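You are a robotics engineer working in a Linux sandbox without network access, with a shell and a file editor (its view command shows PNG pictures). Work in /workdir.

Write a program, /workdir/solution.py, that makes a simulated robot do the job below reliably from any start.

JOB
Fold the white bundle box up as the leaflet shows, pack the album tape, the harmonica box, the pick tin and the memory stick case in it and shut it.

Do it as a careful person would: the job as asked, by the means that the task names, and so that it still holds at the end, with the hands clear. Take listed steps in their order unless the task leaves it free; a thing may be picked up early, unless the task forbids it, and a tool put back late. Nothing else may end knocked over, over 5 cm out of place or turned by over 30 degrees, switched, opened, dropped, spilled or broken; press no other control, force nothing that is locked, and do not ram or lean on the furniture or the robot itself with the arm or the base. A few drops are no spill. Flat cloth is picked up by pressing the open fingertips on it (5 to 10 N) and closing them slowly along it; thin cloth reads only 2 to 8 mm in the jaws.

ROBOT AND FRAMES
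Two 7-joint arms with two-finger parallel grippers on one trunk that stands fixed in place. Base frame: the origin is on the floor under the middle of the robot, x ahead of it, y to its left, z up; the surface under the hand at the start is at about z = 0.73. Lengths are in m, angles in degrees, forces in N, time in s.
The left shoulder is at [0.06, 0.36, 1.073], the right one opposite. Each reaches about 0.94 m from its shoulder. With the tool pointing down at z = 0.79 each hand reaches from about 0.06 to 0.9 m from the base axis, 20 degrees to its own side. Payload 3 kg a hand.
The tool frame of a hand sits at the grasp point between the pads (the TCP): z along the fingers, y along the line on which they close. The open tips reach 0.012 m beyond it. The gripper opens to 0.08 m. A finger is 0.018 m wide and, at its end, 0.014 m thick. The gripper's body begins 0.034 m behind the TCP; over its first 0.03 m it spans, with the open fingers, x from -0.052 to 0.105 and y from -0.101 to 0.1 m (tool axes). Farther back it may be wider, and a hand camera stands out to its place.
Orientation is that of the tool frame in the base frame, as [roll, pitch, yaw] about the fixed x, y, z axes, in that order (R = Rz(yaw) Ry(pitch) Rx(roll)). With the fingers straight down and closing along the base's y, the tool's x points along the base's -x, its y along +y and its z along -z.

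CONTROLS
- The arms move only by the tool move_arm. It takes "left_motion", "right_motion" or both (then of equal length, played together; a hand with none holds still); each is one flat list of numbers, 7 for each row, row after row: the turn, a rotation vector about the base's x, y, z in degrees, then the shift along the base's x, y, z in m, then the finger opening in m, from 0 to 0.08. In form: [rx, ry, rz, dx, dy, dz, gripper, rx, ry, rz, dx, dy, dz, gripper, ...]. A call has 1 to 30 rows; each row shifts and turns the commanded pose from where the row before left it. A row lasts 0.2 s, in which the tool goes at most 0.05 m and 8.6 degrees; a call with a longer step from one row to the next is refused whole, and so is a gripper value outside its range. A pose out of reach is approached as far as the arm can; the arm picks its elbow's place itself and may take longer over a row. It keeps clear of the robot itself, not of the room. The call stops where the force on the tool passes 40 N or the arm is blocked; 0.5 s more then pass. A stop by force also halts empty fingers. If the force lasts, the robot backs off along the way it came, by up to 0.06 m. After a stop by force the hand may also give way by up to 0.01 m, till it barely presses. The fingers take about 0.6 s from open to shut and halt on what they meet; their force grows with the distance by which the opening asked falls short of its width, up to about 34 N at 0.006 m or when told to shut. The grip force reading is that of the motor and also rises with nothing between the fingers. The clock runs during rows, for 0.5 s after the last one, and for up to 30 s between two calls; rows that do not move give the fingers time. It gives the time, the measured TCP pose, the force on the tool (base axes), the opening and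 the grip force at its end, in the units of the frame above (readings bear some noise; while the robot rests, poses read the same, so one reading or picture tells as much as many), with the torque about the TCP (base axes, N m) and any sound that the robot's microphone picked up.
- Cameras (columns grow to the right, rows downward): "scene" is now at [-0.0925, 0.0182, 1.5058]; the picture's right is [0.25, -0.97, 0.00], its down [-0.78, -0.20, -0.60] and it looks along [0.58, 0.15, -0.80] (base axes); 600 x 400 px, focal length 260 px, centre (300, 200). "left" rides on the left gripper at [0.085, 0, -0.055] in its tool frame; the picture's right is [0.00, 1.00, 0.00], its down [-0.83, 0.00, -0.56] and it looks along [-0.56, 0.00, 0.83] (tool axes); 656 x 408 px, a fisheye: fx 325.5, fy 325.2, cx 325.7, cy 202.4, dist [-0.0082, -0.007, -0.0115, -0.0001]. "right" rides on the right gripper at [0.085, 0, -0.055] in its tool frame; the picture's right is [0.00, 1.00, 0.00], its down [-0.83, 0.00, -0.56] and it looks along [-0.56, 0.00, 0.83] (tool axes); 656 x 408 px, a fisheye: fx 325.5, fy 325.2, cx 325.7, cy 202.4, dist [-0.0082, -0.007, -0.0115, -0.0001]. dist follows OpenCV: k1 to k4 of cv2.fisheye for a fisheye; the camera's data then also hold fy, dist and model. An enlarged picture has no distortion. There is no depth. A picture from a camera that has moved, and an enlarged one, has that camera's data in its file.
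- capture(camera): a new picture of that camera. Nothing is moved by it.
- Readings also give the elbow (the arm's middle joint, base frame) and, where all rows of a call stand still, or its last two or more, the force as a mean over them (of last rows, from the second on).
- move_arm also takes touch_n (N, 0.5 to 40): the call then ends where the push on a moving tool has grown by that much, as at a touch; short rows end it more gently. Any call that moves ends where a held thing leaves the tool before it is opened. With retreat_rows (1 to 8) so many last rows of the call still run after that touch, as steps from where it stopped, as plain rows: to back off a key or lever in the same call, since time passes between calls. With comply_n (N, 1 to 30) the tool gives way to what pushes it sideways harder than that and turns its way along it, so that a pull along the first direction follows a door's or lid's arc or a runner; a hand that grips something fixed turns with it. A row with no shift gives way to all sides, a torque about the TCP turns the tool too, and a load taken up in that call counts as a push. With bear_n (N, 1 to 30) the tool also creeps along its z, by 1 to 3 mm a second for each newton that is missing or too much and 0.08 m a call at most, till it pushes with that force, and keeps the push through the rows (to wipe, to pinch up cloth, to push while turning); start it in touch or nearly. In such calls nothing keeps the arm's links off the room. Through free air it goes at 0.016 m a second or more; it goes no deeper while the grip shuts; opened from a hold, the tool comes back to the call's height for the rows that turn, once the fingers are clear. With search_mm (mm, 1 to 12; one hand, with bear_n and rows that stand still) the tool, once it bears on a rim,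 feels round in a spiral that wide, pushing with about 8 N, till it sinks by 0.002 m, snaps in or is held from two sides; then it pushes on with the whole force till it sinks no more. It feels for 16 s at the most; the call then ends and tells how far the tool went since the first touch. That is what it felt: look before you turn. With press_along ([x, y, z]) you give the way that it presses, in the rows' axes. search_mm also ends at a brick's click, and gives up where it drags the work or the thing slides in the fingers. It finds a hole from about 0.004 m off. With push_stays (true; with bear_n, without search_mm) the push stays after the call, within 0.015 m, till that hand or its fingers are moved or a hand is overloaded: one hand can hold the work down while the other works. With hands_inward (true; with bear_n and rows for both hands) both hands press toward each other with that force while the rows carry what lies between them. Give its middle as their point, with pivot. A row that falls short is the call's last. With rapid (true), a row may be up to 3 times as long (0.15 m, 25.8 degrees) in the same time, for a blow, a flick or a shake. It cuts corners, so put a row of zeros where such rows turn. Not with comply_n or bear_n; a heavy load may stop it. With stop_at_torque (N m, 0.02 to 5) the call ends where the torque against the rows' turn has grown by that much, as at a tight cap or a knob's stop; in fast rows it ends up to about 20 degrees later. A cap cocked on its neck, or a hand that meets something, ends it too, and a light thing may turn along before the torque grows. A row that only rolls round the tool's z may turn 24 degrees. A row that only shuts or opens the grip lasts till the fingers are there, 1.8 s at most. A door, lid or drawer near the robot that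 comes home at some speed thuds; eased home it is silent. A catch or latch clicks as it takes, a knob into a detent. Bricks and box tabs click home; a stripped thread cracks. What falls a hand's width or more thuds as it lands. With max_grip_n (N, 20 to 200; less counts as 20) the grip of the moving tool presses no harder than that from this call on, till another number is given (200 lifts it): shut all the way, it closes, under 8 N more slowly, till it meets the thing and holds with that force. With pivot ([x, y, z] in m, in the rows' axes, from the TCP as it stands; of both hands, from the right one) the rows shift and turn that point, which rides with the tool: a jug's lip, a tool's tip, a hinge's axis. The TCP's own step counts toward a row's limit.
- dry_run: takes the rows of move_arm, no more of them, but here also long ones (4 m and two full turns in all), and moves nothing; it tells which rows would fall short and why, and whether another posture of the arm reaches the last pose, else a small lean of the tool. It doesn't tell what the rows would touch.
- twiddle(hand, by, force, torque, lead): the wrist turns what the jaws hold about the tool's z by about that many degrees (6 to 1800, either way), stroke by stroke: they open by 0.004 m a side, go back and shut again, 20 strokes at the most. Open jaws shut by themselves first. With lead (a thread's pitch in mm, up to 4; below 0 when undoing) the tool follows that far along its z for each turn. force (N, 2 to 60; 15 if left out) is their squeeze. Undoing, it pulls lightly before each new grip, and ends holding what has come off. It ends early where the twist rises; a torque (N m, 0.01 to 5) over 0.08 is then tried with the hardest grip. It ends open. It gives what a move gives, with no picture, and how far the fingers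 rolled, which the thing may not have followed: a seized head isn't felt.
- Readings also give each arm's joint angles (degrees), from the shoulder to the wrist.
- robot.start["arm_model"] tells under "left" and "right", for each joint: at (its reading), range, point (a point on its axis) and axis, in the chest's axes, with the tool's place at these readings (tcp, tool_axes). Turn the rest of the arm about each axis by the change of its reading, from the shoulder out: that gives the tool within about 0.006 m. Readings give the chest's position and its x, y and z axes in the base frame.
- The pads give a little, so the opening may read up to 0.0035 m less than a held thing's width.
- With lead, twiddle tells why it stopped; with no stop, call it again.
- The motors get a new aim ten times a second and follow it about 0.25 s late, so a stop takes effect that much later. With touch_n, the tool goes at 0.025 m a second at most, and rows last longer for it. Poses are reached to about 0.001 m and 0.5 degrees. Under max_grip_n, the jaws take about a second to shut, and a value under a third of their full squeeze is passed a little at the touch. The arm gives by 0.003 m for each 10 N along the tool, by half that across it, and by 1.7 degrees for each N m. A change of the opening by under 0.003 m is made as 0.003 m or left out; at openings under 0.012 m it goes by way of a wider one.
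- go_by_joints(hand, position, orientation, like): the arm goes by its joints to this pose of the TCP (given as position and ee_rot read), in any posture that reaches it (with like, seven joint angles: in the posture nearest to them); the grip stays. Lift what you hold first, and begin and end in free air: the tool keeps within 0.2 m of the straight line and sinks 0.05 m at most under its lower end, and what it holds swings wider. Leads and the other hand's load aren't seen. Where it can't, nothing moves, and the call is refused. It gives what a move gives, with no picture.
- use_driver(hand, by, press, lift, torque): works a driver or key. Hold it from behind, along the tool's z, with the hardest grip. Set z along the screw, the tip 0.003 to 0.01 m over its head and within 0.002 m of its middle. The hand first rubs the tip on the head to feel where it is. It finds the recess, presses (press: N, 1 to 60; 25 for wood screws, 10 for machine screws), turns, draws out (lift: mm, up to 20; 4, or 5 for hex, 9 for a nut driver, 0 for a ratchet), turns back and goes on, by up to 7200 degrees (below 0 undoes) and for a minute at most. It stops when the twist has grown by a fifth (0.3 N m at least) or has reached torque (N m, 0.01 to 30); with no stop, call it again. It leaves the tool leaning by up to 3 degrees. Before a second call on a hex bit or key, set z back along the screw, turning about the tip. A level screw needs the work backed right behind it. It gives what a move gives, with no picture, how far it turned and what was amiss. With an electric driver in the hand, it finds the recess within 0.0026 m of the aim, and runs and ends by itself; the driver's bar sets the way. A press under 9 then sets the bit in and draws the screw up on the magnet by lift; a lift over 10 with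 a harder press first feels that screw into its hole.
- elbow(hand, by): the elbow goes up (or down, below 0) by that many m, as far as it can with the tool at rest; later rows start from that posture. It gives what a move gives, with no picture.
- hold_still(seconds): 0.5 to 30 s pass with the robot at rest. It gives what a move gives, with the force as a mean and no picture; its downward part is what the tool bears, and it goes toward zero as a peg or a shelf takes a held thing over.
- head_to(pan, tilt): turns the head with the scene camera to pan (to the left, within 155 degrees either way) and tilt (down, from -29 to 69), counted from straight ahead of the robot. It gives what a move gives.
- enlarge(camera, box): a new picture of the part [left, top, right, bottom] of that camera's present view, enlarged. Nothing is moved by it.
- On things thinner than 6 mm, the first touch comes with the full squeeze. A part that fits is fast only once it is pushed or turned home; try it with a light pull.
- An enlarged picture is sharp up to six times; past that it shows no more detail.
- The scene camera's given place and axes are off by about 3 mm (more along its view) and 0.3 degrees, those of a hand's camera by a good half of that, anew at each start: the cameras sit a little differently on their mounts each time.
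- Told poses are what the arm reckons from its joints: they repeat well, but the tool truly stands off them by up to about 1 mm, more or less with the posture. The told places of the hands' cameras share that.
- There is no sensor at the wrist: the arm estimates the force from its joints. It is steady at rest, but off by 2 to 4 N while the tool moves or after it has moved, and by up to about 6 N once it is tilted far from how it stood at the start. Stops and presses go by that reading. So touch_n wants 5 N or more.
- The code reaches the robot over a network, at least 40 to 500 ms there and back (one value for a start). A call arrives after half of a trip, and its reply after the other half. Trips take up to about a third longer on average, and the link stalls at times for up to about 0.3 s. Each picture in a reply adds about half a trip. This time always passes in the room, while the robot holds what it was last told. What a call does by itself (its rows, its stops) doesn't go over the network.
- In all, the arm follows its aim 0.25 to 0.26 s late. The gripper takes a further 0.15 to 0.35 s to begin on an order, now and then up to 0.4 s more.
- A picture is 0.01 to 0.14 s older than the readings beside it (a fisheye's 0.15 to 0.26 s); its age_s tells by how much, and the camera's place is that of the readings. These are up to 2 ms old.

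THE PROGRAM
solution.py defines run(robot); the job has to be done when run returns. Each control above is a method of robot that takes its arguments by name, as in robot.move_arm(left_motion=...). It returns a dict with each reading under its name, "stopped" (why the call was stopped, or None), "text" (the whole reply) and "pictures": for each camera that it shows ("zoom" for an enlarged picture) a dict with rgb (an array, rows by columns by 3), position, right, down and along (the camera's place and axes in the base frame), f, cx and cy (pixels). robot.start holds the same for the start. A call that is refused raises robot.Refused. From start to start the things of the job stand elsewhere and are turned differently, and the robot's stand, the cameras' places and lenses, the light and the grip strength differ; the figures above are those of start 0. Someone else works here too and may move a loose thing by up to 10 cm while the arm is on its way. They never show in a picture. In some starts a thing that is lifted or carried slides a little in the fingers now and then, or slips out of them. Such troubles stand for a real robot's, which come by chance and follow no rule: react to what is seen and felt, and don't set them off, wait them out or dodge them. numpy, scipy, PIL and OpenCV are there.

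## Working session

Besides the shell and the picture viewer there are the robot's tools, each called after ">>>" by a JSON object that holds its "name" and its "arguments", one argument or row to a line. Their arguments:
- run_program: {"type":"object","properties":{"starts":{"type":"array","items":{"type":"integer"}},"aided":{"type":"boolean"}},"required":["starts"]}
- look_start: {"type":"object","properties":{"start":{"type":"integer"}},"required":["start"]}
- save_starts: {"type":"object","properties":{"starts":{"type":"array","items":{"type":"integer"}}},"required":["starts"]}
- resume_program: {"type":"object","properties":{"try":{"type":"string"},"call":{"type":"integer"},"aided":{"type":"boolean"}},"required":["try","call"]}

Start 0 reads:
t: 0.0
left_position: [0.5597, 0.3184, 0.9939]
left_ee_rot: [180.0, 0.0, 180.0]
left_force: [0.0, 0.0, 0.0]
left_moment: [0.0, 0.0, 0.0]
left_opening: 0.08
left_finger_force: 0.2
left_joint angles: [3.7, -2.2, 1.0, 133.5, 0.0, 48.7, 4.7]
left_elbow: [0.13, 0.354, 1.392]
right_position: [0.5191, -0.1527, 0.9904]
right_ee_rot: [179.9, 0.0, 179.9]
right_force: [0.0, 0.0, 0.0]
right_moment: [0.0, 0.0, 0.0]
right_opening: 0.08
right_finger_force: 0.1
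right_joint angles: [16.3, -1.6, 8.0, 133.2, 0.4, 48.3, 24.1]
right_elbow: [0.127, -0.329, 1.391]
chest position: [-0.0001, 0.0001, 1.0731]
chest axes: [[1.0, 0.0, 0.0], [0.0, 1.0, 0.0], [0.0, 0.0, 1.0]]
head pan, tilt: [14.2, 53.3]
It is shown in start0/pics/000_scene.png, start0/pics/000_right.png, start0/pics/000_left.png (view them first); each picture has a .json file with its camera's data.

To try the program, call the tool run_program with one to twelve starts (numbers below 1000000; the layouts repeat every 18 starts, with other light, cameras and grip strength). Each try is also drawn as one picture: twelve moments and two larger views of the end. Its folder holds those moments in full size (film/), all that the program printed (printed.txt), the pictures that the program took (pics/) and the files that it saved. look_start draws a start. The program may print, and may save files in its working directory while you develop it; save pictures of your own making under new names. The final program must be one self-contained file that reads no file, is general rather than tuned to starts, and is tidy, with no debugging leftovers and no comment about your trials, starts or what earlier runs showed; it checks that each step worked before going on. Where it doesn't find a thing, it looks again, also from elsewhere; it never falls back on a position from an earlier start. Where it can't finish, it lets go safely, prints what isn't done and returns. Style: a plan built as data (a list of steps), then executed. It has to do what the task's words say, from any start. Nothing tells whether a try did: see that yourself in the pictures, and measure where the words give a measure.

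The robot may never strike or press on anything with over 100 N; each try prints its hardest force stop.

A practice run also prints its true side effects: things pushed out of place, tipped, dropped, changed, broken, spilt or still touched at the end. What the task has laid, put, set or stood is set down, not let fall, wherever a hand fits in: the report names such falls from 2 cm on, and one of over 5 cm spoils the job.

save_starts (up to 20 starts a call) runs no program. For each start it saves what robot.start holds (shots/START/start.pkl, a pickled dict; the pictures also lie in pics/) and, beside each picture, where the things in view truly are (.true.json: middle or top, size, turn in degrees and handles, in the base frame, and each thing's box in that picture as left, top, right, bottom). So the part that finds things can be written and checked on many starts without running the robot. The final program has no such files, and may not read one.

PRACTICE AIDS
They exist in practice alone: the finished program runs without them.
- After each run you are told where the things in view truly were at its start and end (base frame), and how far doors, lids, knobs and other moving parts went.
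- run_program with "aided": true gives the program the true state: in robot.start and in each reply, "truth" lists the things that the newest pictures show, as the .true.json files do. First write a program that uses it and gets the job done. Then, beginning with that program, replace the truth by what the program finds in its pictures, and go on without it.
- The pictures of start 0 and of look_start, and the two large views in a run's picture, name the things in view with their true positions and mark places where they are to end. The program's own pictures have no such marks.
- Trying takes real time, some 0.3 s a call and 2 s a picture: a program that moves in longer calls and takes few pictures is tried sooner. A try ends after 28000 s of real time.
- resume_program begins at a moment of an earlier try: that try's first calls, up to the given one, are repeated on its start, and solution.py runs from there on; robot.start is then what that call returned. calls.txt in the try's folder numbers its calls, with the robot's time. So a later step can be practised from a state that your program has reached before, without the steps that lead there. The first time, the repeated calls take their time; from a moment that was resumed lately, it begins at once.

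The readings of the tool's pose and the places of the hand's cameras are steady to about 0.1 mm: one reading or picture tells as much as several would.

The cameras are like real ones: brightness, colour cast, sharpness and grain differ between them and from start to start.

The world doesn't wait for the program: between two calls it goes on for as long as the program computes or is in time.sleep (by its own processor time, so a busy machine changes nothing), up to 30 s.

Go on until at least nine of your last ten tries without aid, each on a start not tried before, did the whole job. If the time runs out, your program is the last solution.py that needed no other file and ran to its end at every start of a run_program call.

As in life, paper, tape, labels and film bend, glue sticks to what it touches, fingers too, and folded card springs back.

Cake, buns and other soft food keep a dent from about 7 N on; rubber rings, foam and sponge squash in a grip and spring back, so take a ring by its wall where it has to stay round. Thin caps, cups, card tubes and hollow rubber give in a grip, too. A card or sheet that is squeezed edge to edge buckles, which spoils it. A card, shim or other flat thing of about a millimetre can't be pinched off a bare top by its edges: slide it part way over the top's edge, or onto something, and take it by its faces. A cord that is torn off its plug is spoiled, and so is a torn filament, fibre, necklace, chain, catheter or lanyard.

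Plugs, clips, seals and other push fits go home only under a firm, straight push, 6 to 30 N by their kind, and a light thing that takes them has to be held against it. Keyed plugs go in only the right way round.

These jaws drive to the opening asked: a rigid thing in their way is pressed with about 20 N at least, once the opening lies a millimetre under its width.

```bash
cd /workdir; ls -laR . | head -50; cat start0/pics/*.json; nproc; free -g; python3 -c "import cv2, scipy, numpy; print(cv2.__version__, scipy.__version__, numpy.__version__)"
```

```text
.:
total 16
drwxr-xr-x  4 agent agent 4096 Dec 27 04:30 .
drwxr-xr-x 22 root  root  4096 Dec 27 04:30 ..
drwxr-xr-x  2 agent agent 4096 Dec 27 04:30 pics
drwxr-xr-x  3 agent agent 4096 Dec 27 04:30 start0

./pics:
total 8
drwxr-xr-x 2 agent agent 4096 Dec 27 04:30 .
drwxr-xr-x 4 agent agent 4096 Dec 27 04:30 ..

./start0:
total 12
drwxr-xr-x 3 agent agent 4096 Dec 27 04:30 .
drwxr-xr-x 4 agent agent 4096 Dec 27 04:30 ..
drwxr-xr-x 2 agent agent 4096 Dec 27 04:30 pics

./start0/pics:
total 1120
drwxr-xr-x 2 agent agent   4096 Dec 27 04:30 .
drwxr-xr-x 3 agent agent   4096 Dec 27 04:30 ..
-rw-r--r-- 1 agent agent    270 Jan  1  1970 000_left.json
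-rw-r--r-- 1 agent agent 436870 Jan  1  1970 000_left.png
-rw-r--r-- 1 agent agent    276 Jan  1  1970 000_right.json
-rw-r--r-- 1 agent agent 349184 Jan  1  1970 000_right.png
-rw-r--r-- 1 agent agent    197 Jan  1  1970 000_scene.json
-rw-r--r-- 1 agent agent 333142 Jan  1  1970 000_scene.png
{"position": [0.4735, 0.3187, 1.0489], "right": [0.0002, 1.0, -0.0023], "down": [0.826, 0.001, 0.5638], "along": [0.5638, -0.002, -0.826], "f": 325.5, "cx": 325.7, "cy": 202.4, "fy": 325.2, "dist": [-0.0082, -0.007, -0.0115, -0.0001], "model": "fisheye", "age_s": 0.213}{"position": [0.4335, -0.1523, 1.0449], "right": [0.0024, 1.0, -0.0013], "down": [0.8262, -0.0013, 0.5634], "along": [0.5634, -0.0024, -0.8262], "f": 325.5, "cx": 325.7, "cy": 202.4, "fy": 325.2, "dist": [-0.0082, -0.007, -0.0115, -0.0001], "model": "fisheye", "age_s": 0.166}{"position": [-0.0925, 0.0182, 1.5058], "right": [0.2455, -0.9694, 0.0], "down": [-0.777, -0.1968, -0.5979], "along": [0.5796, 0.1468, -0.8016], "f": 259.7, "cx": 300.0, "cy": 200.0, "age_s": 0.04}2
               total        used        free      shared  buff/cache   available
Mem:               3           0           3           0           0           3
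Swap:              0           0           0
4.12.0 1.16.1 2.3.5
```

View /workdir/start0/pics/000_scene.png

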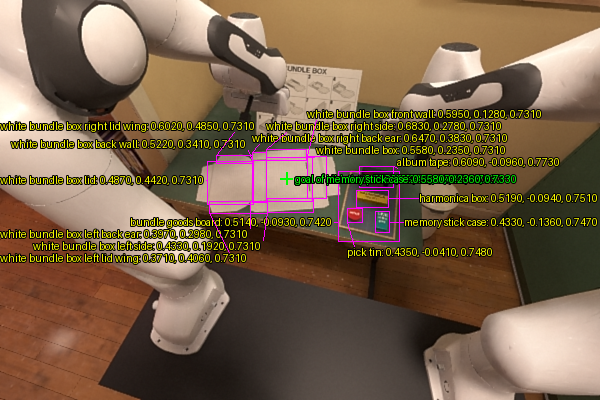

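View /workdir/start0/pics/000_right.png

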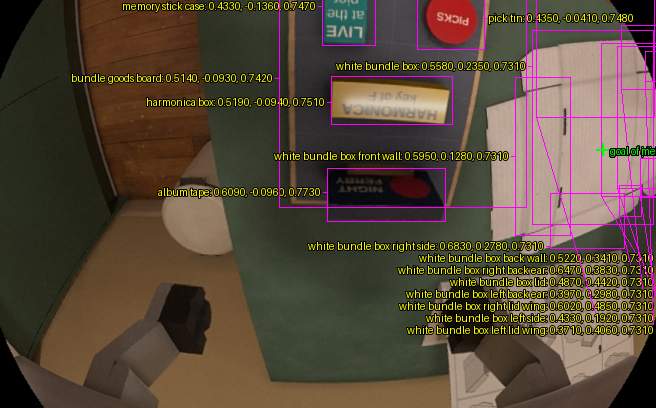

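View /workdir/start0/pics/000_left.png

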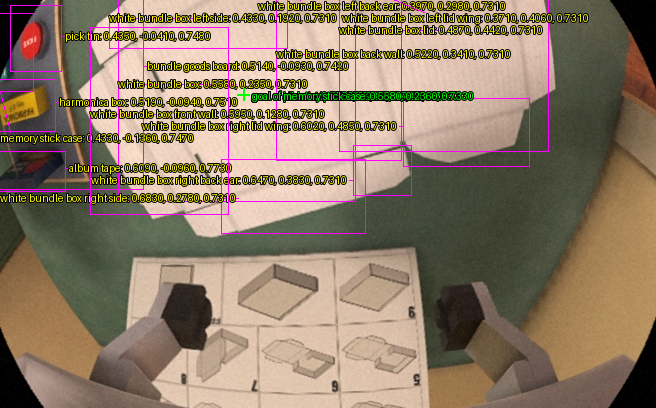

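>>> {"name": "save_starts", "arguments": {
  "starts": [0,1,2,3,4,5,6,7,8,9,10,11,12,13,14,15,16,17]
}}

```text
shots/0: start.pkl, pics/000_scene.true.json, pics/000_right.true.json, pics/000_left.true.json
shots/1: start.pkl, pics/000_scene.true.json, pics/000_right.true.json, pics/000_left.true.json
shots/2: start.pkl, pics/000_scene.true.json, pics/000_right.true.json, pics/000_left.true.json
shots/3: start.pkl, pics/000_scene.true.json, pics/000_right.true.json, pics/000_left.true.json
shots/4: start.pkl, pics/000_scene.true.json, pics/000_right.true.json, pics/000_left.true.json
shots/5: start.pkl, pics/000_scene.true.json, pics/000_right.true.json, pics/000_left.true.json
shots/6: start.pkl, pics/000_scene.true.json, pics/000_right.true.json, pics/000_left.true.json
shots/7: start.pkl, pics/000_scene.true.json, pics/000_right.true.json, pics/000_left.true.json
shots/8: start.pkl, pics/000_scene.true.json, pics/000_right.true.json, pics/000_left.true.json
shots/9: start.pkl, pics/000_scene.true.json, pics/000_right.true.json, pics/000_left.true.json
shots/10: start.pkl, pics/000_scene.true.json, pics/000_right.true.json, pics/000_left.true.json
shots/11: start.pkl, pics/000_scene.true.json, pics/000_right.true.json, pics/000_left.true.json
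shots/12: start.pkl, pics/000_scene.true.json, pics/000_right.true.json, pics/000_left.true.json
shots/13: start.pkl, pics/000_scene.true.json, pics/000_right.true.json, pics/000_left.true.json
shots/14: start.pkl, pics/000_scene.true.json, pics/000_right.true.json, pics/000_left.true.json
shots/15: start.pkl, pics/000_scene.true.json, pics/000_right.true.json, pics/000_left.true.json
shots/16: start.pkl, pics/000_scene.true.json, pics/000_right.true.json, pics/000_left.true.json
shots/17: start.pkl, pics/000_scene.true.json, pics/000_right.true.json, pics/000_left.true.json
```

```bash
cd /workdir; ls shots/0 shots/0/pics; cat shots/0/pics/000_scene.true.json; echo; python3 -c "
import pickle
d=pickle.load(open('shots/0/start.pkl','rb'))
for k,v in d.items():
    if k=='pictures':
        for c,p in v.items(): print(c,{a:(b.shape if a=='rgb' else b) for a,b in p.items()})
    else: print(k,':',v)
"
```

```text
shots/0:
pics
start.pkl

shots/0/pics:
000_left.json
000_left.png
000_left.true.json
000_right.json
000_right.png
000_right.true.json
000_scene.json
000_scene.png
000_scene.true.json
{"time_s": 0.0, "things": [{"name": "white bundle box", "centre": [0.558, 0.235, 0.731], "size": [0.213, 0.173, 0.003], "yaw": 19.0, "tilt": 0, "foot_top_z": [0.73, 0.733], "box": [266, 157, 312, 201]}, {"name": "album tape", "centre": [0.609, -0.096, 0.773], "size": [0.109, 0.069, 0.017], "yaw": -91.0, "tilt": 90, "foot_top_z": [0.739, 0.808], "box": [359, 166, 393, 187]}, {"name": "white bundle box inside", "top": [0.558, 0.236, 0.733], "size": [0.186, 0.136], "yaw": 19.0}, {"name": "harmonica box", "centre": [0.519, -0.094, 0.751], "size": [0.108, 0.034, 0.024], "yaw": -91.0, "tilt": 0, "foot_top_z": [0.739, 0.763], "box": [356, 190, 388, 207]}, {"name": "pick tin", "centre": [0.435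, -0.041, 0.748], "size": [0.05, 0.05, 0.018], "yaw": -91.0, "tilt": 0, "foot_top_z": [0.739, 0.757], "box": [347, 208, 362, 222]}, {"name": "memory stick case", "centre": [0.433, -0.136, 0.747], "size": [0.038, 0.07, 0.017], "yaw": -91.0, "tilt": 0, "foot_top_z": [0.739, 0.756], "box": [375, 211, 389, 232]}, {"name": "bundle goods board", "centre": [0.514, -0.093, 0.742], "size": [0.19, 0.27, 0.025], "yaw": -91.0, "tilt": 0, "foot_top_z": [0.73, 0.755], "box": [338, 171, 399, 241]}, {"name": "white bundle box back wall", "centre": [0.522, 0.341, 0.731], "moves": "turns", "axis": [0.95, 0.32, 0.0], "pivot": [0.53, 0.317, 0.731], "now": -0.0, "shut_open": [90.0, 0.0], "box": [252, 160, 266, 202]}, {"name": "white bundle box right back ear", "centre": [0.647, 0.383, 0.731], "handles": [[0.636, 0.403, 0.731]], "moves": "turns", "axis": [0.95, 0.32, 0.0], "pivot": [0.657, 0.356, 0.731], "now": 0.0, "shut_open": [90.0, 0.0], "box": [252, 152, 266, 160]}, {"name": "white bundle box right side", "centre": [0.683, 0.278, 0.731], "moves": "turns", "axis": [0.32, -0.95, 0.0], "pivot": [0.659, 0.269, 0.731], "now": 0.0, "shut_open": [90.0, 0.0], "box": [266, 149, 306, 160]}, {"name": "white bundle box lid", "centre": [0.487, 0.442, 0.731], "moves": "turns", "axis": [0.95, 0.32, 0.0], "pivot": [0.514, 0.365, 0.731], "now": 0.0, "shut_open": [90.0, 0.0], "box": [207, 161, 253, 204]}, {"name": "white bundle box left back ear", "centre": [0.397, 0.298, 0.731], "handles": [[0.4, 0.322, 0.731]], "moves": "turns", "axis": [0.95, 0.32, 0.0], "pivot": [0.406, 0.271, 0.731], "now": 0.0, "shut_open": [90.0, 0.0], "box": [250, 201, 267, 213]}, {"name": "white bundle box right lid wing", "centre": [0.602, 0.485, 0.731], "handles": [[0.612, 0.501, 0.731]], "moves": "turns", "axis": [0.32, -0.95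, 0.0], "pivot": [0.584, 0.475, 0.731], "now": 0.0, "shut_open": [90.0, 0.0], "box": [216, 155, 252, 163]}, {"name": "white bundle box left side", "centre": [0.433, 0.192, 0.731], "moves": "turns", "axis": [-0.32, 0.95, 0.0], "pivot": [0.457, 0.2, 0.731], "now": 0.0, "shut_open": [90.0, 0.0], "box": [267, 198, 313, 212]}, {"name": "white bundle box front wall", "centre": [0.595, 0.128, 0.731], "moves": "turns", "axis": [-0.95, -0.32, 0.0], "pivot": [0.586, 0.153, 0.731], "now": -0.0, "shut_open": [90.0, 0.0], "box": [307, 156, 326, 198]}, {"name": "white bundle box left lid wing", "centre": [0.371, 0.406, 0.731], "handles": [[0.353, 0.412, 0.731]], "moves": "turns", "axis": [-0.32, 0.95, 0.0], "pivot": [0.391, 0.409, 0.731], "now": 0.0, "shut_open": [90.0, 0.0], "box": [209, 201, 250, 213]}]}
stopped : None
text : t: 0.0
left_position: [0.5597, 0.3184, 0.9939]
left_ee_rot: [180.0, 0.0, 180.0]
left_force: [0.0, 0.0, 0.0]
left_moment: [0.0, 0.0, 0.0]
left_opening: 0.08
left_finger_force: 0.2
left_joint angles: [3.7, -2.2, 1.0, 133.5, 0.0, 48.7, 4.7]
left_elbow: [0.13, 0.354, 1.392]
right_position: [0.5191, -0.1527, 0.9904]
right_ee_rot: [179.9, 0.0, 179.9]
right_force: [0.0, 0.0, 0.0]
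right_moment: [0.0, 0.0, 0.0]
right_opening: 0.08
right_finger_force: 0.1
right_joint angles: [16.3, -1.6, 8.0, 133.2, 0.4, 48.3, 24.1]
right_elbow: [0.127, -0.329, 1.391]
chest position: [-0.0001, 0.0001, 1.0731]
chest axes: [[1.0, 0.0, 0.0], [0.0, 1.0, 0.0], [0.0, 0.0, 1.0]]
head pan, tilt: [14.2, 53.3]
t : 0.0
left_position : [0.5597, 0.3184, 0.9939]
left_ee_rot : [180.0, 0.0, 180.0]
left_force : [0.0, 0.0, 0.0]
left_moment : [0.0, 0.0, 0.0]
left_opening : 0.08
left_finger_force : 0.2
left_joint angles : [3.7, -2.2, 1.0, 133.5, 0.0, 48.7, 4.7]
left_elbow : [0.13, 0.354, 1.392]
right_position : [0.5191, -0.1527, 0.9904]
right_ee_rot : [179.9, 0.0, 179.9]
right_force : [0.0, 0.0, 0.0]
right_moment : [0.0, 0.0, 0.0]
right_opening : 0.08
right_finger_force : 0.1
right_joint angles : [16.3, -1.6, 8.0, 133.2, 0.4, 48.3, 24.1]
right_elbow : [0.127, -0.329, 1.391]
chest position : [-0.0001, 0.0001, 1.0731]
chest axes : [[1.0, 0.0, 0.0], [0.0, 1.0, 0.0], [0.0, 0.0, 1.0]]
head pan, tilt : [14.2, 53.3]
scene {'position': array([-0.0925,  0.0182,  1.5058]), 'right': array([ 0.2455, -0.9694,  0.    ]), 'down': array([-0.777 , -0.1968, -0.5979]), 'along': array([ 0.5796,  0.1468, -0.8016]), 'f': 259.7, 'cx': 300.0, 'cy': 200.0, 'age_s': 0.04, 'rgb': (400, 600, 3)}
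right {'position': array([ 0.4335, -0.1523,  1.0449]), 'right': array([ 0.0024,  1.    , -0.0013]), 'down': array([ 0.8262, -0.0013,  0.5634]), 'along': array([ 0.5634, -0.0024, -0.8262]), 'f': 325.5, 'cx': 325.7, 'cy': 202.4, 'fy': 325.2, 'dist': array([-0.0082, -0.007 , -0.0115, -0.0001]), 'model': 'fisheye', 'age_s': 0.166, 'rgb': (408, 656, 3)}
left {'position': array([0.4735, 0.3187, 1.0489]), 'right': array([ 2.0e-04,  1.0e+00, -2.3e-03]), 'down': array([0.826 , 0.001 , 0.5638]), 'along': array([ 0.5638, -0.002 , -0.826 ]), 'f': 325.5, 'cx': 325.7, 'cy': 202.4, 'fy': 325.2, 'dist': array([-0.0082, -0.007 , -0.0115, -0.0001]), 'model': 'fisheye', 'age_s': 0.213, 'rgb': (408, 656, 3)}
arm_model : {'left': {'at': [3.72, -2.23, 1.04, 133.48, 0.03, 48.74, 4.73], 'range': [[-164.0, 164.0], [-99.0, 99.0], [-164.0, 164.0], [6.0, 174.0], [-164.0, 164.0], [-33.0, 179.0], [-209.0, 119.0]], 'point': [[0.06, 0.36, 0.0], [0.06, 0.36, 0.0], [0.0477, 0.3608, 0.3158], [0.1299, 0.354, 0.319], [0.4718, 0.3256, 0.1278], [0.4718, 0.3256, 0.1278], [0.5595, 0.3184, 0.0208]], 'axis': [[0.0, 0.0, -1.0], [0.0648, 0.9979, 0.0], [0.0388, -0.0025, -0.9992], [0.0829, 0.9966, 0.0007], [-0.7493, 0.0619, 0.6593], [0.0826, 0.9966, 0.0003], [-0.0003, -0.0003, 1.0]], 'slides': [False, False, False, False, False, False, False], 'tcp': [0.5596, 0.3184, -0.0792], 'tool_axes': [[-1.0, 0.0001, -0.0003], [0.0001, 1.0, 0.0003], [0.0003, 0.0003, -1.0]]}, 'right': {'at': [16.31, -1.57, 7.95, 133.2, 0.38, 48.35, 24.12], 'range': [[-164.0, 164.0], [-99.0, 99.0], [-164.0, 164.0], [6.0, 174.0], [-164.0, 164.0], [-33.0, 179.0], [-209.0, 119.0]], 'point': [[0.06, -0.36, 0.0], [0.06, -0.36, 0.0], [0.0517, -0.3624, 0.3159], [0.1269, -0.3285, 0.3181], [0.4388, -0.1888, 0.1246], [0.4388, -0.1888, 0.1246], [0.5191, -0.1528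, 0.0176]], 'axis': [[0.0, 0.0, 1.0], [-0.2809, 0.9598, 0.0], [-0.0263, -0.0077, 0.9996], [-0.4109, 0.9117, -0.0038], [0.6823, 0.3048, -0.6645], [-0.4068, 0.9135, 0.0012], [-0.0003, 0.0012, -1.0]], 'slides': [False, False, False, False, False, False, False], 'tcp': [0.5191, -0.1527, -0.0824], 'tool_axes': [[-1.0, 0.002, 0.0003], [0.002, 1.0, 0.0012], [-0.0003, 0.0012, -1.0]]}}
```

```bash
cd /workdir; python3 -c "
from PIL import Image
W=Image.new('RGB',(1800,1200))
for i in range(9):
    W.paste(Image.open(f'shots/{i}/pics/000_scene.png'),((i%3)*600,(i//3)*400))
W.save('/tmp/a.png')
for i in range(9):
    W.paste(Image.open(f'shots/{i+9}/pics/000_scene.png'),((i%3)*600,(i//3)*400))
W.save('/tmp/b.png')
"
```

```text
(no output)
```

View /tmp/a.png

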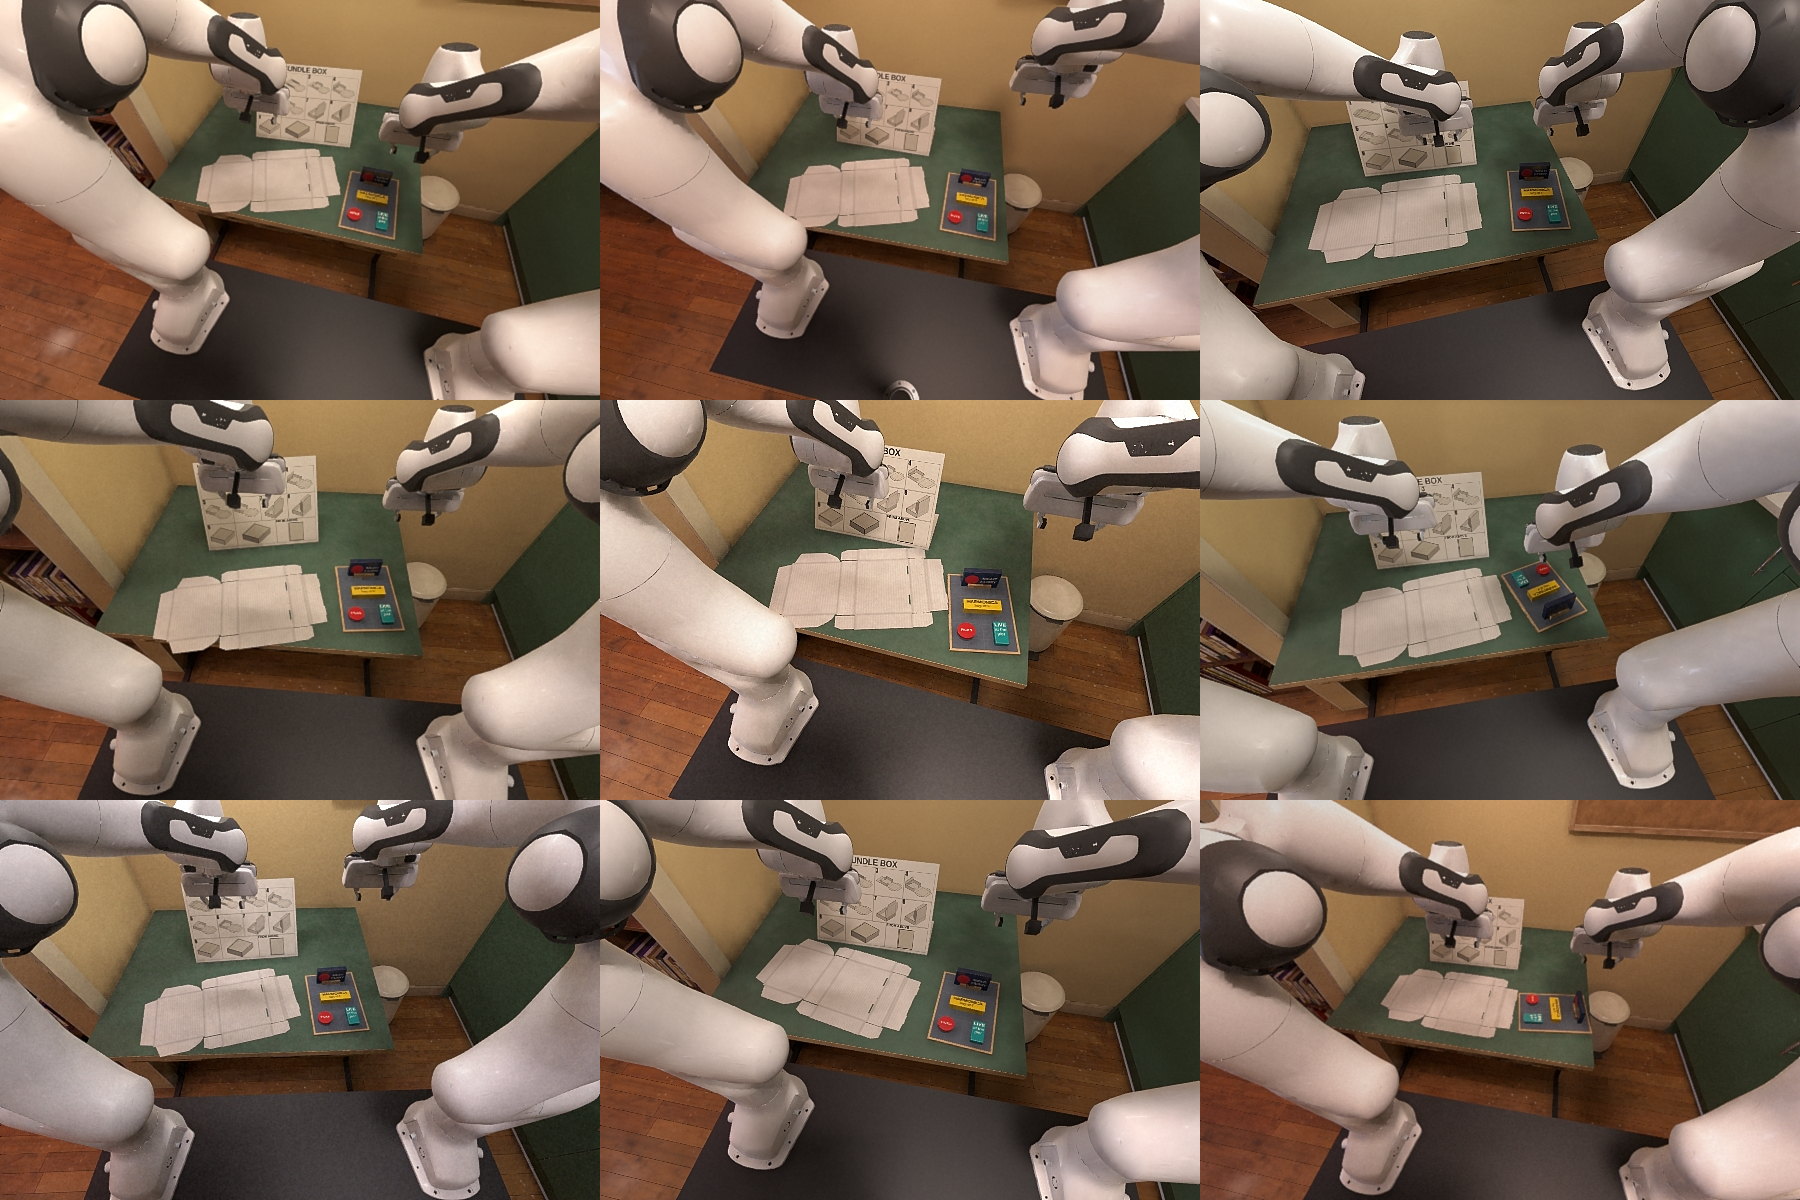

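View /tmp/b.png

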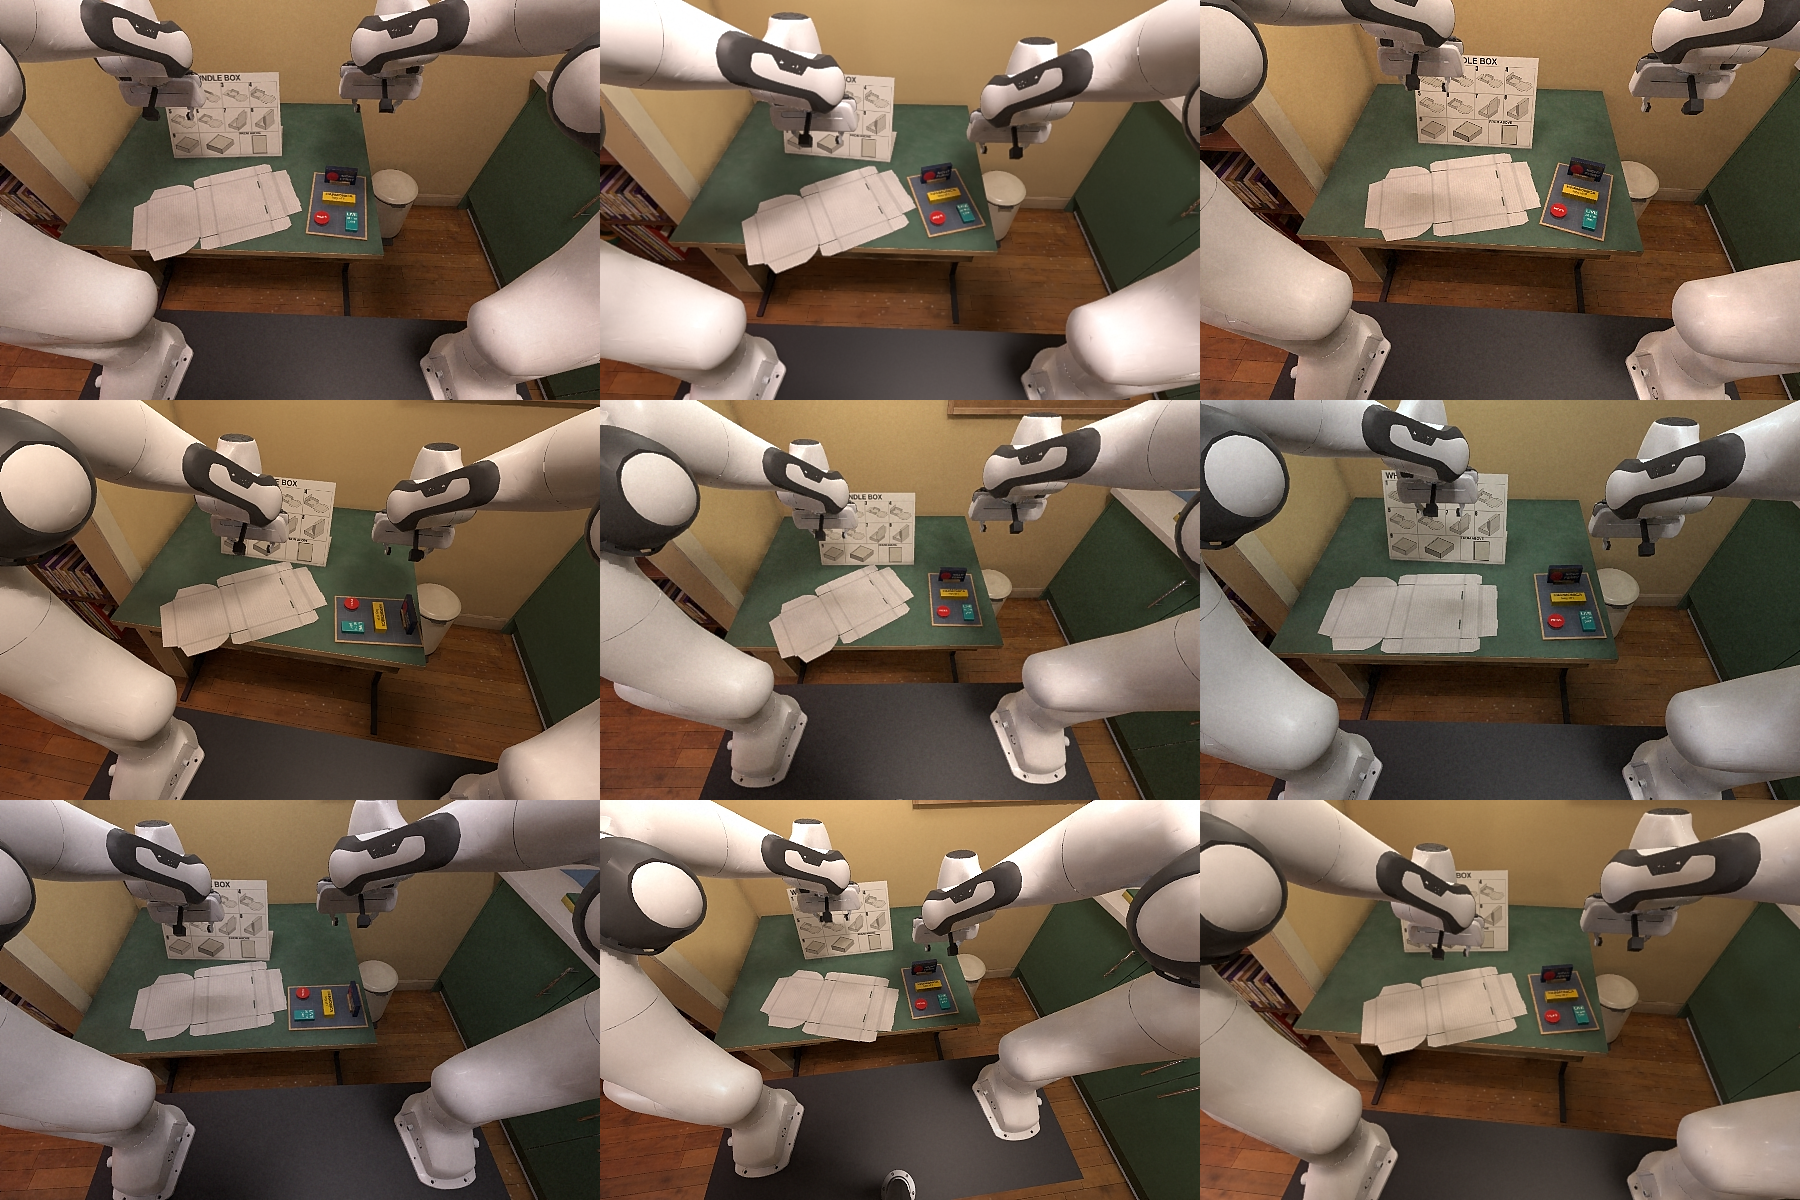

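```bash
cd /workdir; python3 -c "
import json,pickle
for i in range(18):
    T={}
    for c in ('scene','left','right'):
        for t in json.load(open(f'shots/{i}/pics/000_{c}.true.json'))['things']: T[t['name']]=t
    d=pickle.load(open(f'shots/{i}/start.pkl','rb'))
    b=T['white bundle box']; g=T['bundle goods board']
    print(i,b['centre'],b['size'],b['yaw'],'| board',g['centre'],g['yaw'],'|',d['left_position'],d['right_position'],d['chest position'],d['head pan, tilt'],len(T))
    if i==0: N=set(T)
    if set(T)-N: print('   extra',set(T)-N); N|=set(T)
    print('      ',[(n[:5],T[n]['centre'],T[n]['yaw'],T[n]['size']) for n in ('album tape','harmonica box','pick tin','memory stick case') if n in T])
print(N)
"
cat > solution.py <<'E'
import numpy as np, pickle
from PIL import Image
def run(robot):
    print(dir(robot))
    print(robot.start.get('truth'))
    r=robot.move_arm(left_motion=[0,0,0,-0.01,0.04,0.01,0.08]*8, right_motion=[0,0,0,-0.01,-0.04,0.01,0.08]*8)
    print(r['text']); print(r.keys(), r['pictures'].keys())
    r=robot.capture(camera='scene')
    r=robot.enlarge(camera='scene',box=[245,55,375,155])
    r=robot.enlarge(camera='scene',box=[185,135,345,225])
    r=robot.enlarge(camera='scene',box=[255,60,320,110])
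    r=robot.enlarge(camera='scene',box=[305,60,370,110])
    r=robot.enlarge(camera='scene',box=[255,100,320,150])
    r=robot.enlarge(camera='scene',box=[305,100,370,150])
    print(r['text']); print({k:(v.shape if k=='rgb' else v) for k,v in r['pictures']['zoom'].items()})
E
```

```text
0 [0.558, 0.235, 0.731] [0.213, 0.173, 0.003] 19.0 | board [0.514, -0.093, 0.742] -91.0 | [0.5597, 0.3184, 0.9939] [0.5191, -0.1527, 0.9904] [-0.0001, 0.0001, 1.0731] [14.2, 53.3] 16
       [('album', [0.609, -0.096, 0.773], -91.0, [0.109, 0.069, 0.017]), ('harmo', [0.519, -0.094, 0.751], -91.0, [0.108, 0.034, 0.024]), ('pick ', [0.435, -0.041, 0.748], -91.0, [0.05, 0.05, 0.018]), ('memor', [0.433, -0.136, 0.747], -91.0, [0.038, 0.07, 0.017])]Traceback (most recent call last):
  File "<string>", line 8, in <module>
    b=T['white bundle box']; g=T['bundle goods board']
                               ~^^^^^^^^^^^^^^^^^^^^^^
KeyError: 'bundle goods board'
```

>>> {"name": "run_program", "arguments": {
  "starts": [0],
  "aided": true
}}

```text
start 0: the program ran to its end; ended at 5 s after 8 calls; force stops 0; side effects: none; picture: runs/002_start0/film.png
truly, at the start (base frame, m): white bundle box middle [0.558, 0.235, 0.731], turned 19.0 degrees; album tape middle [0.609, -0.096, 0.773], turned -91.0 degrees; white bundle box inside top [0.558, 0.236, 0.733], turned 19.0 degrees; harmonica box middle [0.519, -0.094, 0.751], turned -91.0 degrees; pick tin middle [0.435, -0.041, 0.748], turned -91.0 degrees; memory stick case middle [0.433, -0.136, 0.747], turned -91.0 degrees; bundle goods board middle [0.514, -0.093, 0.742], turned -91.0 degrees; white bundle box back wall middle [0.522, 0.341, 0.731], turned to -0.0 degrees (shut 90.0, open 0.0); white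 bundle box right back ear middle [0.647, 0.383, 0.731], turned to 0.0 degrees (shut 90.0, open 0.0); white bundle box right side middle [0.683, 0.278, 0.731], turned to 0.0 degrees (shut 90.0, open 0.0); white bundle box lid middle [0.487, 0.442, 0.731], turned to 0.0 degrees (shut 90.0, open 0.0); white bundle box left back ear middle [0.397, 0.298, 0.731], turned to 0.0 degrees (shut 90.0, open 0.0); white bundle box right lid wing middle [0.602, 0.485, 0.731], turned to 0.0 degrees (shut 90.0, open 0.0); white bundle box left side middle [0.433, 0.192, 0.731], turned to 0.0 degrees (shut 90.0, open 0.0); white bundle box front wall middle [0.595, 0.128, 0.731], turned to -0.0 degrees (shut 90.0, open 0.0); white bundle box left lid wing middle [0.371, 0.406, 0.731], turned to 0.0 degrees (shut 90.0, open 0.0)
truly, at the end (base frame, m): white bundle box middle [0.558, 0.235, 0.731], turned 19.0 degrees; album tape middle [0.609, -0.096, 0.773], turned -91.0 degrees; white bundle box inside top [0.558, 0.236, 0.733], turned 19.0 degrees; harmonica box middle [0.519, -0.094, 0.751], turned -91.0 degrees; pick tin middle [0.435, -0.041, 0.748], turned -91.0 degrees; memory stick case middle [0.433, -0.136, 0.747], turned -91.0 degrees; white bundle box lid flap middle [0.454, 0.539, 0.731], turned to 0.0 degrees (shut 90.0, open 0.0); white bundle box right lid wing middle [0.602, 0.485, 0.731], turned to 0.0 degrees (shut 90.0, open 0.0); white bundle box lid middle [0.487, 0.442, 0.731], turned to 0.0 degrees (shut 90.0, open 0.0); white bundle box left lid wing middle [0.371, 0.406, 0.731], turned to 0.0 degrees (shut 90.0, open 0.0)
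truly, parts that move: white bundle box back wall turns from 90 (shut) to 0 (open) degrees: -0 at the start, -0 to -0 on the way, -0 at the end; white bundle box right back ear turns from 90 (shut) to 0 (open) degrees: 0 at the start, 0 to 0 on the way, 0 at the end; white bundle box right side turns from 90 (shut) to 0 (open) degrees: 0 at the start, 0 to 0 on the way, 0 at the end; white bundle box lid turns from 90 (shut) to 0 (open) degrees: 0 at the start, 0 to 0 on the way, 0 at the end; white bundle box left back ear turns from 90 (shut) to 0 (open) degrees: 0 at the start, 0 to 0 on the way, 0 at the end; white bundle box right lid wing turns from 90 (shut) to 0 (open) degrees: 0 at the start, 0 to 0 on the way, 0 at the end; white bundle box left side turns from 90 (shut) to 0 (open) degrees: 0 at the start, 0 to 0 on the way, 0 at the end; white bundle box front wall turns from 90 (shut) to 0 (open) degrees: -0 at the start, -0 to -0 on the way, -0 at the end
0.0, 0.0]}, {'name': 'white bundle box right lid wing', 'centre': [0.602, 0.485, 0.731], 'handles': [[0.612, 0.501, 0.731]], 'moves': 'turns', 'axis': [0.32, -0.95, 0.0], 'pivot': [0.584, 0.475, 0.731], 'now': 0.0, 'shut_open': [90.0, 0.0]}, {'name': 'white bundle box left side', 'centre': [0.433, 0.192, 0.731], 'moves': 'turns', 'axis': [-0.32, 0.95, 0.0], 'pivot': [0.457, 0.2, 0.731], 'now': 0.0, 'shut_open': [90.0, 0.0]}, {'name': 'white bundle box front wall', 'centre': [0.595, 0.128, 0.731], 'moves': 'turns', 'axis': [-0.95, -0.32, 0.0], 'pivot': [0.586, 0.153, 0.731], 'now': -0.0, 'shut_open': [90.0, 0.0]}, {'name': 'white bundle box left lid wing', 'centre': [0.371, 0.406, 0.731], 'handles': [[0.353, 0.412, 0.731]], 'moves': 'turns', 'axis': [-0.32, 0.95, 0.0], 'pivot': [0.391, 0.409, 0.731], 'now':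 0.0, 'shut_open': [90.0, 0.0]}]
t: 2.4
left_position: [0.4794, 0.6386, 1.0739]
left_ee_rot: [180.0, 0.0, 180.0]
left_force: [0.7, -0.9, 0.0]
left_moment: [0.12, -0.02, -0.08]
left_opening: 0.08
left_finger_force: 0.3
left_joint angles: [-13.0, -8.0, -20.0, 126.8, -3.1, 60.8, -31.3]
left_elbow: [0.0861, 0.3952, 1.3971]
right_position: [0.4386, -0.4725, 1.0703]
right_ee_rot: [179.9, 0.1, 179.9]
right_force: [1.8, -0.5, 0.2]
right_moment: [0.13, 0.16, -0.01]
right_opening: 0.08
right_finger_force: 0.1
right_joint angles: [-1.3, -27.6, -14.3, 145.8, -7.3, 61.2, -10.4]
right_elbow: [-0.0161, -0.3789, 1.3902]
left joints allow a turn about the tool's z of: [180.0, -150.0]
right joints allow a turn about the tool's z of: [140.0, -240.0]
chest position: [-0.0002, 0.0001, 1.0731]
chest axes: [[1.0, 0.0, 0.0001], [0.0, 1.0, 0.0], [-0.0001, 0.0, 1.0]]
head pan, tilt: [14.2, 53.3]
dict_keys(['stopped', 'text', 't', 'left_position', 'left_ee_rot', 'left_force', 'left_moment', 'left_opening', 'left_finger_force', 'left_joint angles', 'left_elbow', 'right_position', 'right_ee_rot', 'right_force', 'right_moment', 'right_opening', 'right_finger_force', 'right_joint angles', 'right_elbow', "left joints allow a turn about the tool's z of", "right joints allow a turn about the tool's z of", 'chest position', 'chest axes', 'head pan, tilt', 'truth', 'pictures']) dict_keys([])
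8.00 times; it has an f, cx and cy of its own
{'position': array([-0.0925,  0.0182,  1.5058]), 'right': array([ 0.2455, -0.9694,  0.    ]), 'down': array([-0.777 , -0.1968, -0.5979]), 'along': array([ 0.5796,  0.1468, -0.8016]), 'f': 2077.2, 'cx': 0.0, 'cy': 800.0, 'age_s': 0.029, 'rgb': (400, 600, 3)}
```

```bash
cd /workdir; ls runs/002_start0 runs/002_start0/*/; cat runs/002_start0/calls.txt; head -c 1500 runs/002_start0/printed.txt; python3 -c "
from PIL import Image
import glob
fs=sorted(glob.glob('runs/002_start0/pics/*.png'));print(fs)
W=Image.new('RGB',(1200,1600))
for i,f in enumerate(fs[-7:]):
    W.paste(Image.open(f),((i%2)*600,(i//2)*400))
W.save('/tmp/a.png')
"
```

```text
runs/002_start0:
calls.txt
film
film.png
pics
printed.txt
solution.py

runs/002_start0/film/:
00_0s.png
01_0s.png
02_0s.png
03_3s.png
04_3s.png
05_3s.png
06_3s.png
07_3s.png
08_3s.png
09_5s.png
10_5s.png
11_5s.png

runs/002_start0/pics/:
000_left.json
000_left.png
000_right.json
000_right.png
000_scene.json
000_scene.png
002_scene.json
002_scene.png
003_zoom.json
003_zoom.png
004_zoom.json
004_zoom.png
005_zoom.json
005_zoom.png
006_zoom.json
006_zoom.png
007_zoom.json
007_zoom.png
008_zoom.json
008_zoom.png
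1 2.4 s move_arm
2 2.6 s capture
3 3.0 s enlarge
4 3.4 s enlarge
5 3.8 s enlarge
6 4.1 s enlarge
7 4.5 s enlarge
8 4.9 s enlarge
['Refused', '__class__', '__delattr__', '__dict__', '__dir__', '__doc__', '__eq__', '__firstlineno__', '__format__', '__ge__', '__getattr__', '__getattribute__', '__getstate__', '__gt__', '__hash__', '__init__', '__init_subclass__', '__le__', '__lt__', '__module__', '__ne__', '__new__', '__reduce__', '__reduce_ex__', '__repr__', '__setattr__', '__sizeof__', '__static_attributes__', '__str__', '__subclasshook__', '__weakref__', '_answer', '_n', 'start']
[{'name': 'white bundle box', 'centre': [0.558, 0.235, 0.731], 'size': [0.213, 0.173, 0.003], 'yaw': 19.0, 'tilt': 0, 'foot_top_z': [0.73, 0.733]}, {'name': 'album tape', 'centre': [0.609, -0.096, 0.773], 'size': [0.109, 0.069, 0.017], 'yaw': -91.0, 'tilt': 90, 'foot_top_z': [0.739, 0.808]}, {'name': 'white bundle box inside', 'top': [0.558, 0.236, 0.733], 'size': [0.186, 0.136], 'yaw': 19.0}, {'name': 'harmonica box', 'centre': [0.519, -0.094, 0.751], 'size': [0.108, 0.034, 0.024], 'yaw': -91.0, 'tilt': 0, 'foot_top_z': [0.739, 0.763]}, {'name': 'pick tin', 'centre': [0.435, -0.041, 0.748], 'size': [0.05, 0.05, 0.018], 'yaw': -91.0, 'tilt': 0, 'foot_top_z': [0.739, 0.757]}, {'name': 'memory stick case', 'centre': [0.433, -0.136, 0.747], 'size': [0.038, 0.07, 0.017], 'yaw': -91.0, 'tilt': 0, 'foot_top_z': [0.739, 0.756]}, {'name': 'bundle goods board', 'centre': [0.514, -0.093, 0.742], 'size': [0.19, 0.27, 0.025], 'yaw': -91.0, 'tilt': 0, 'foot_top_z': [0.73, 0.755]}, {'name': 'white bundle box back wall', 'centre': [0.522, 0.3['runs/002_start0/pics/000_left.png', 'runs/002_start0/pics/000_right.png', 'runs/002_start0/pics/000_scene.png', 'runs/002_start0/pics/002_scene.png', 'runs/002_start0/pics/003_zoom.png',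 'runs/002_start0/pics/004_zoom.png', 'runs/002_start0/pics/005_zoom.png', 'runs/002_start0/pics/006_zoom.png', 'runs/002_start0/pics/007_zoom.png', 'runs/002_start0/pics/008_zoom.png']
```

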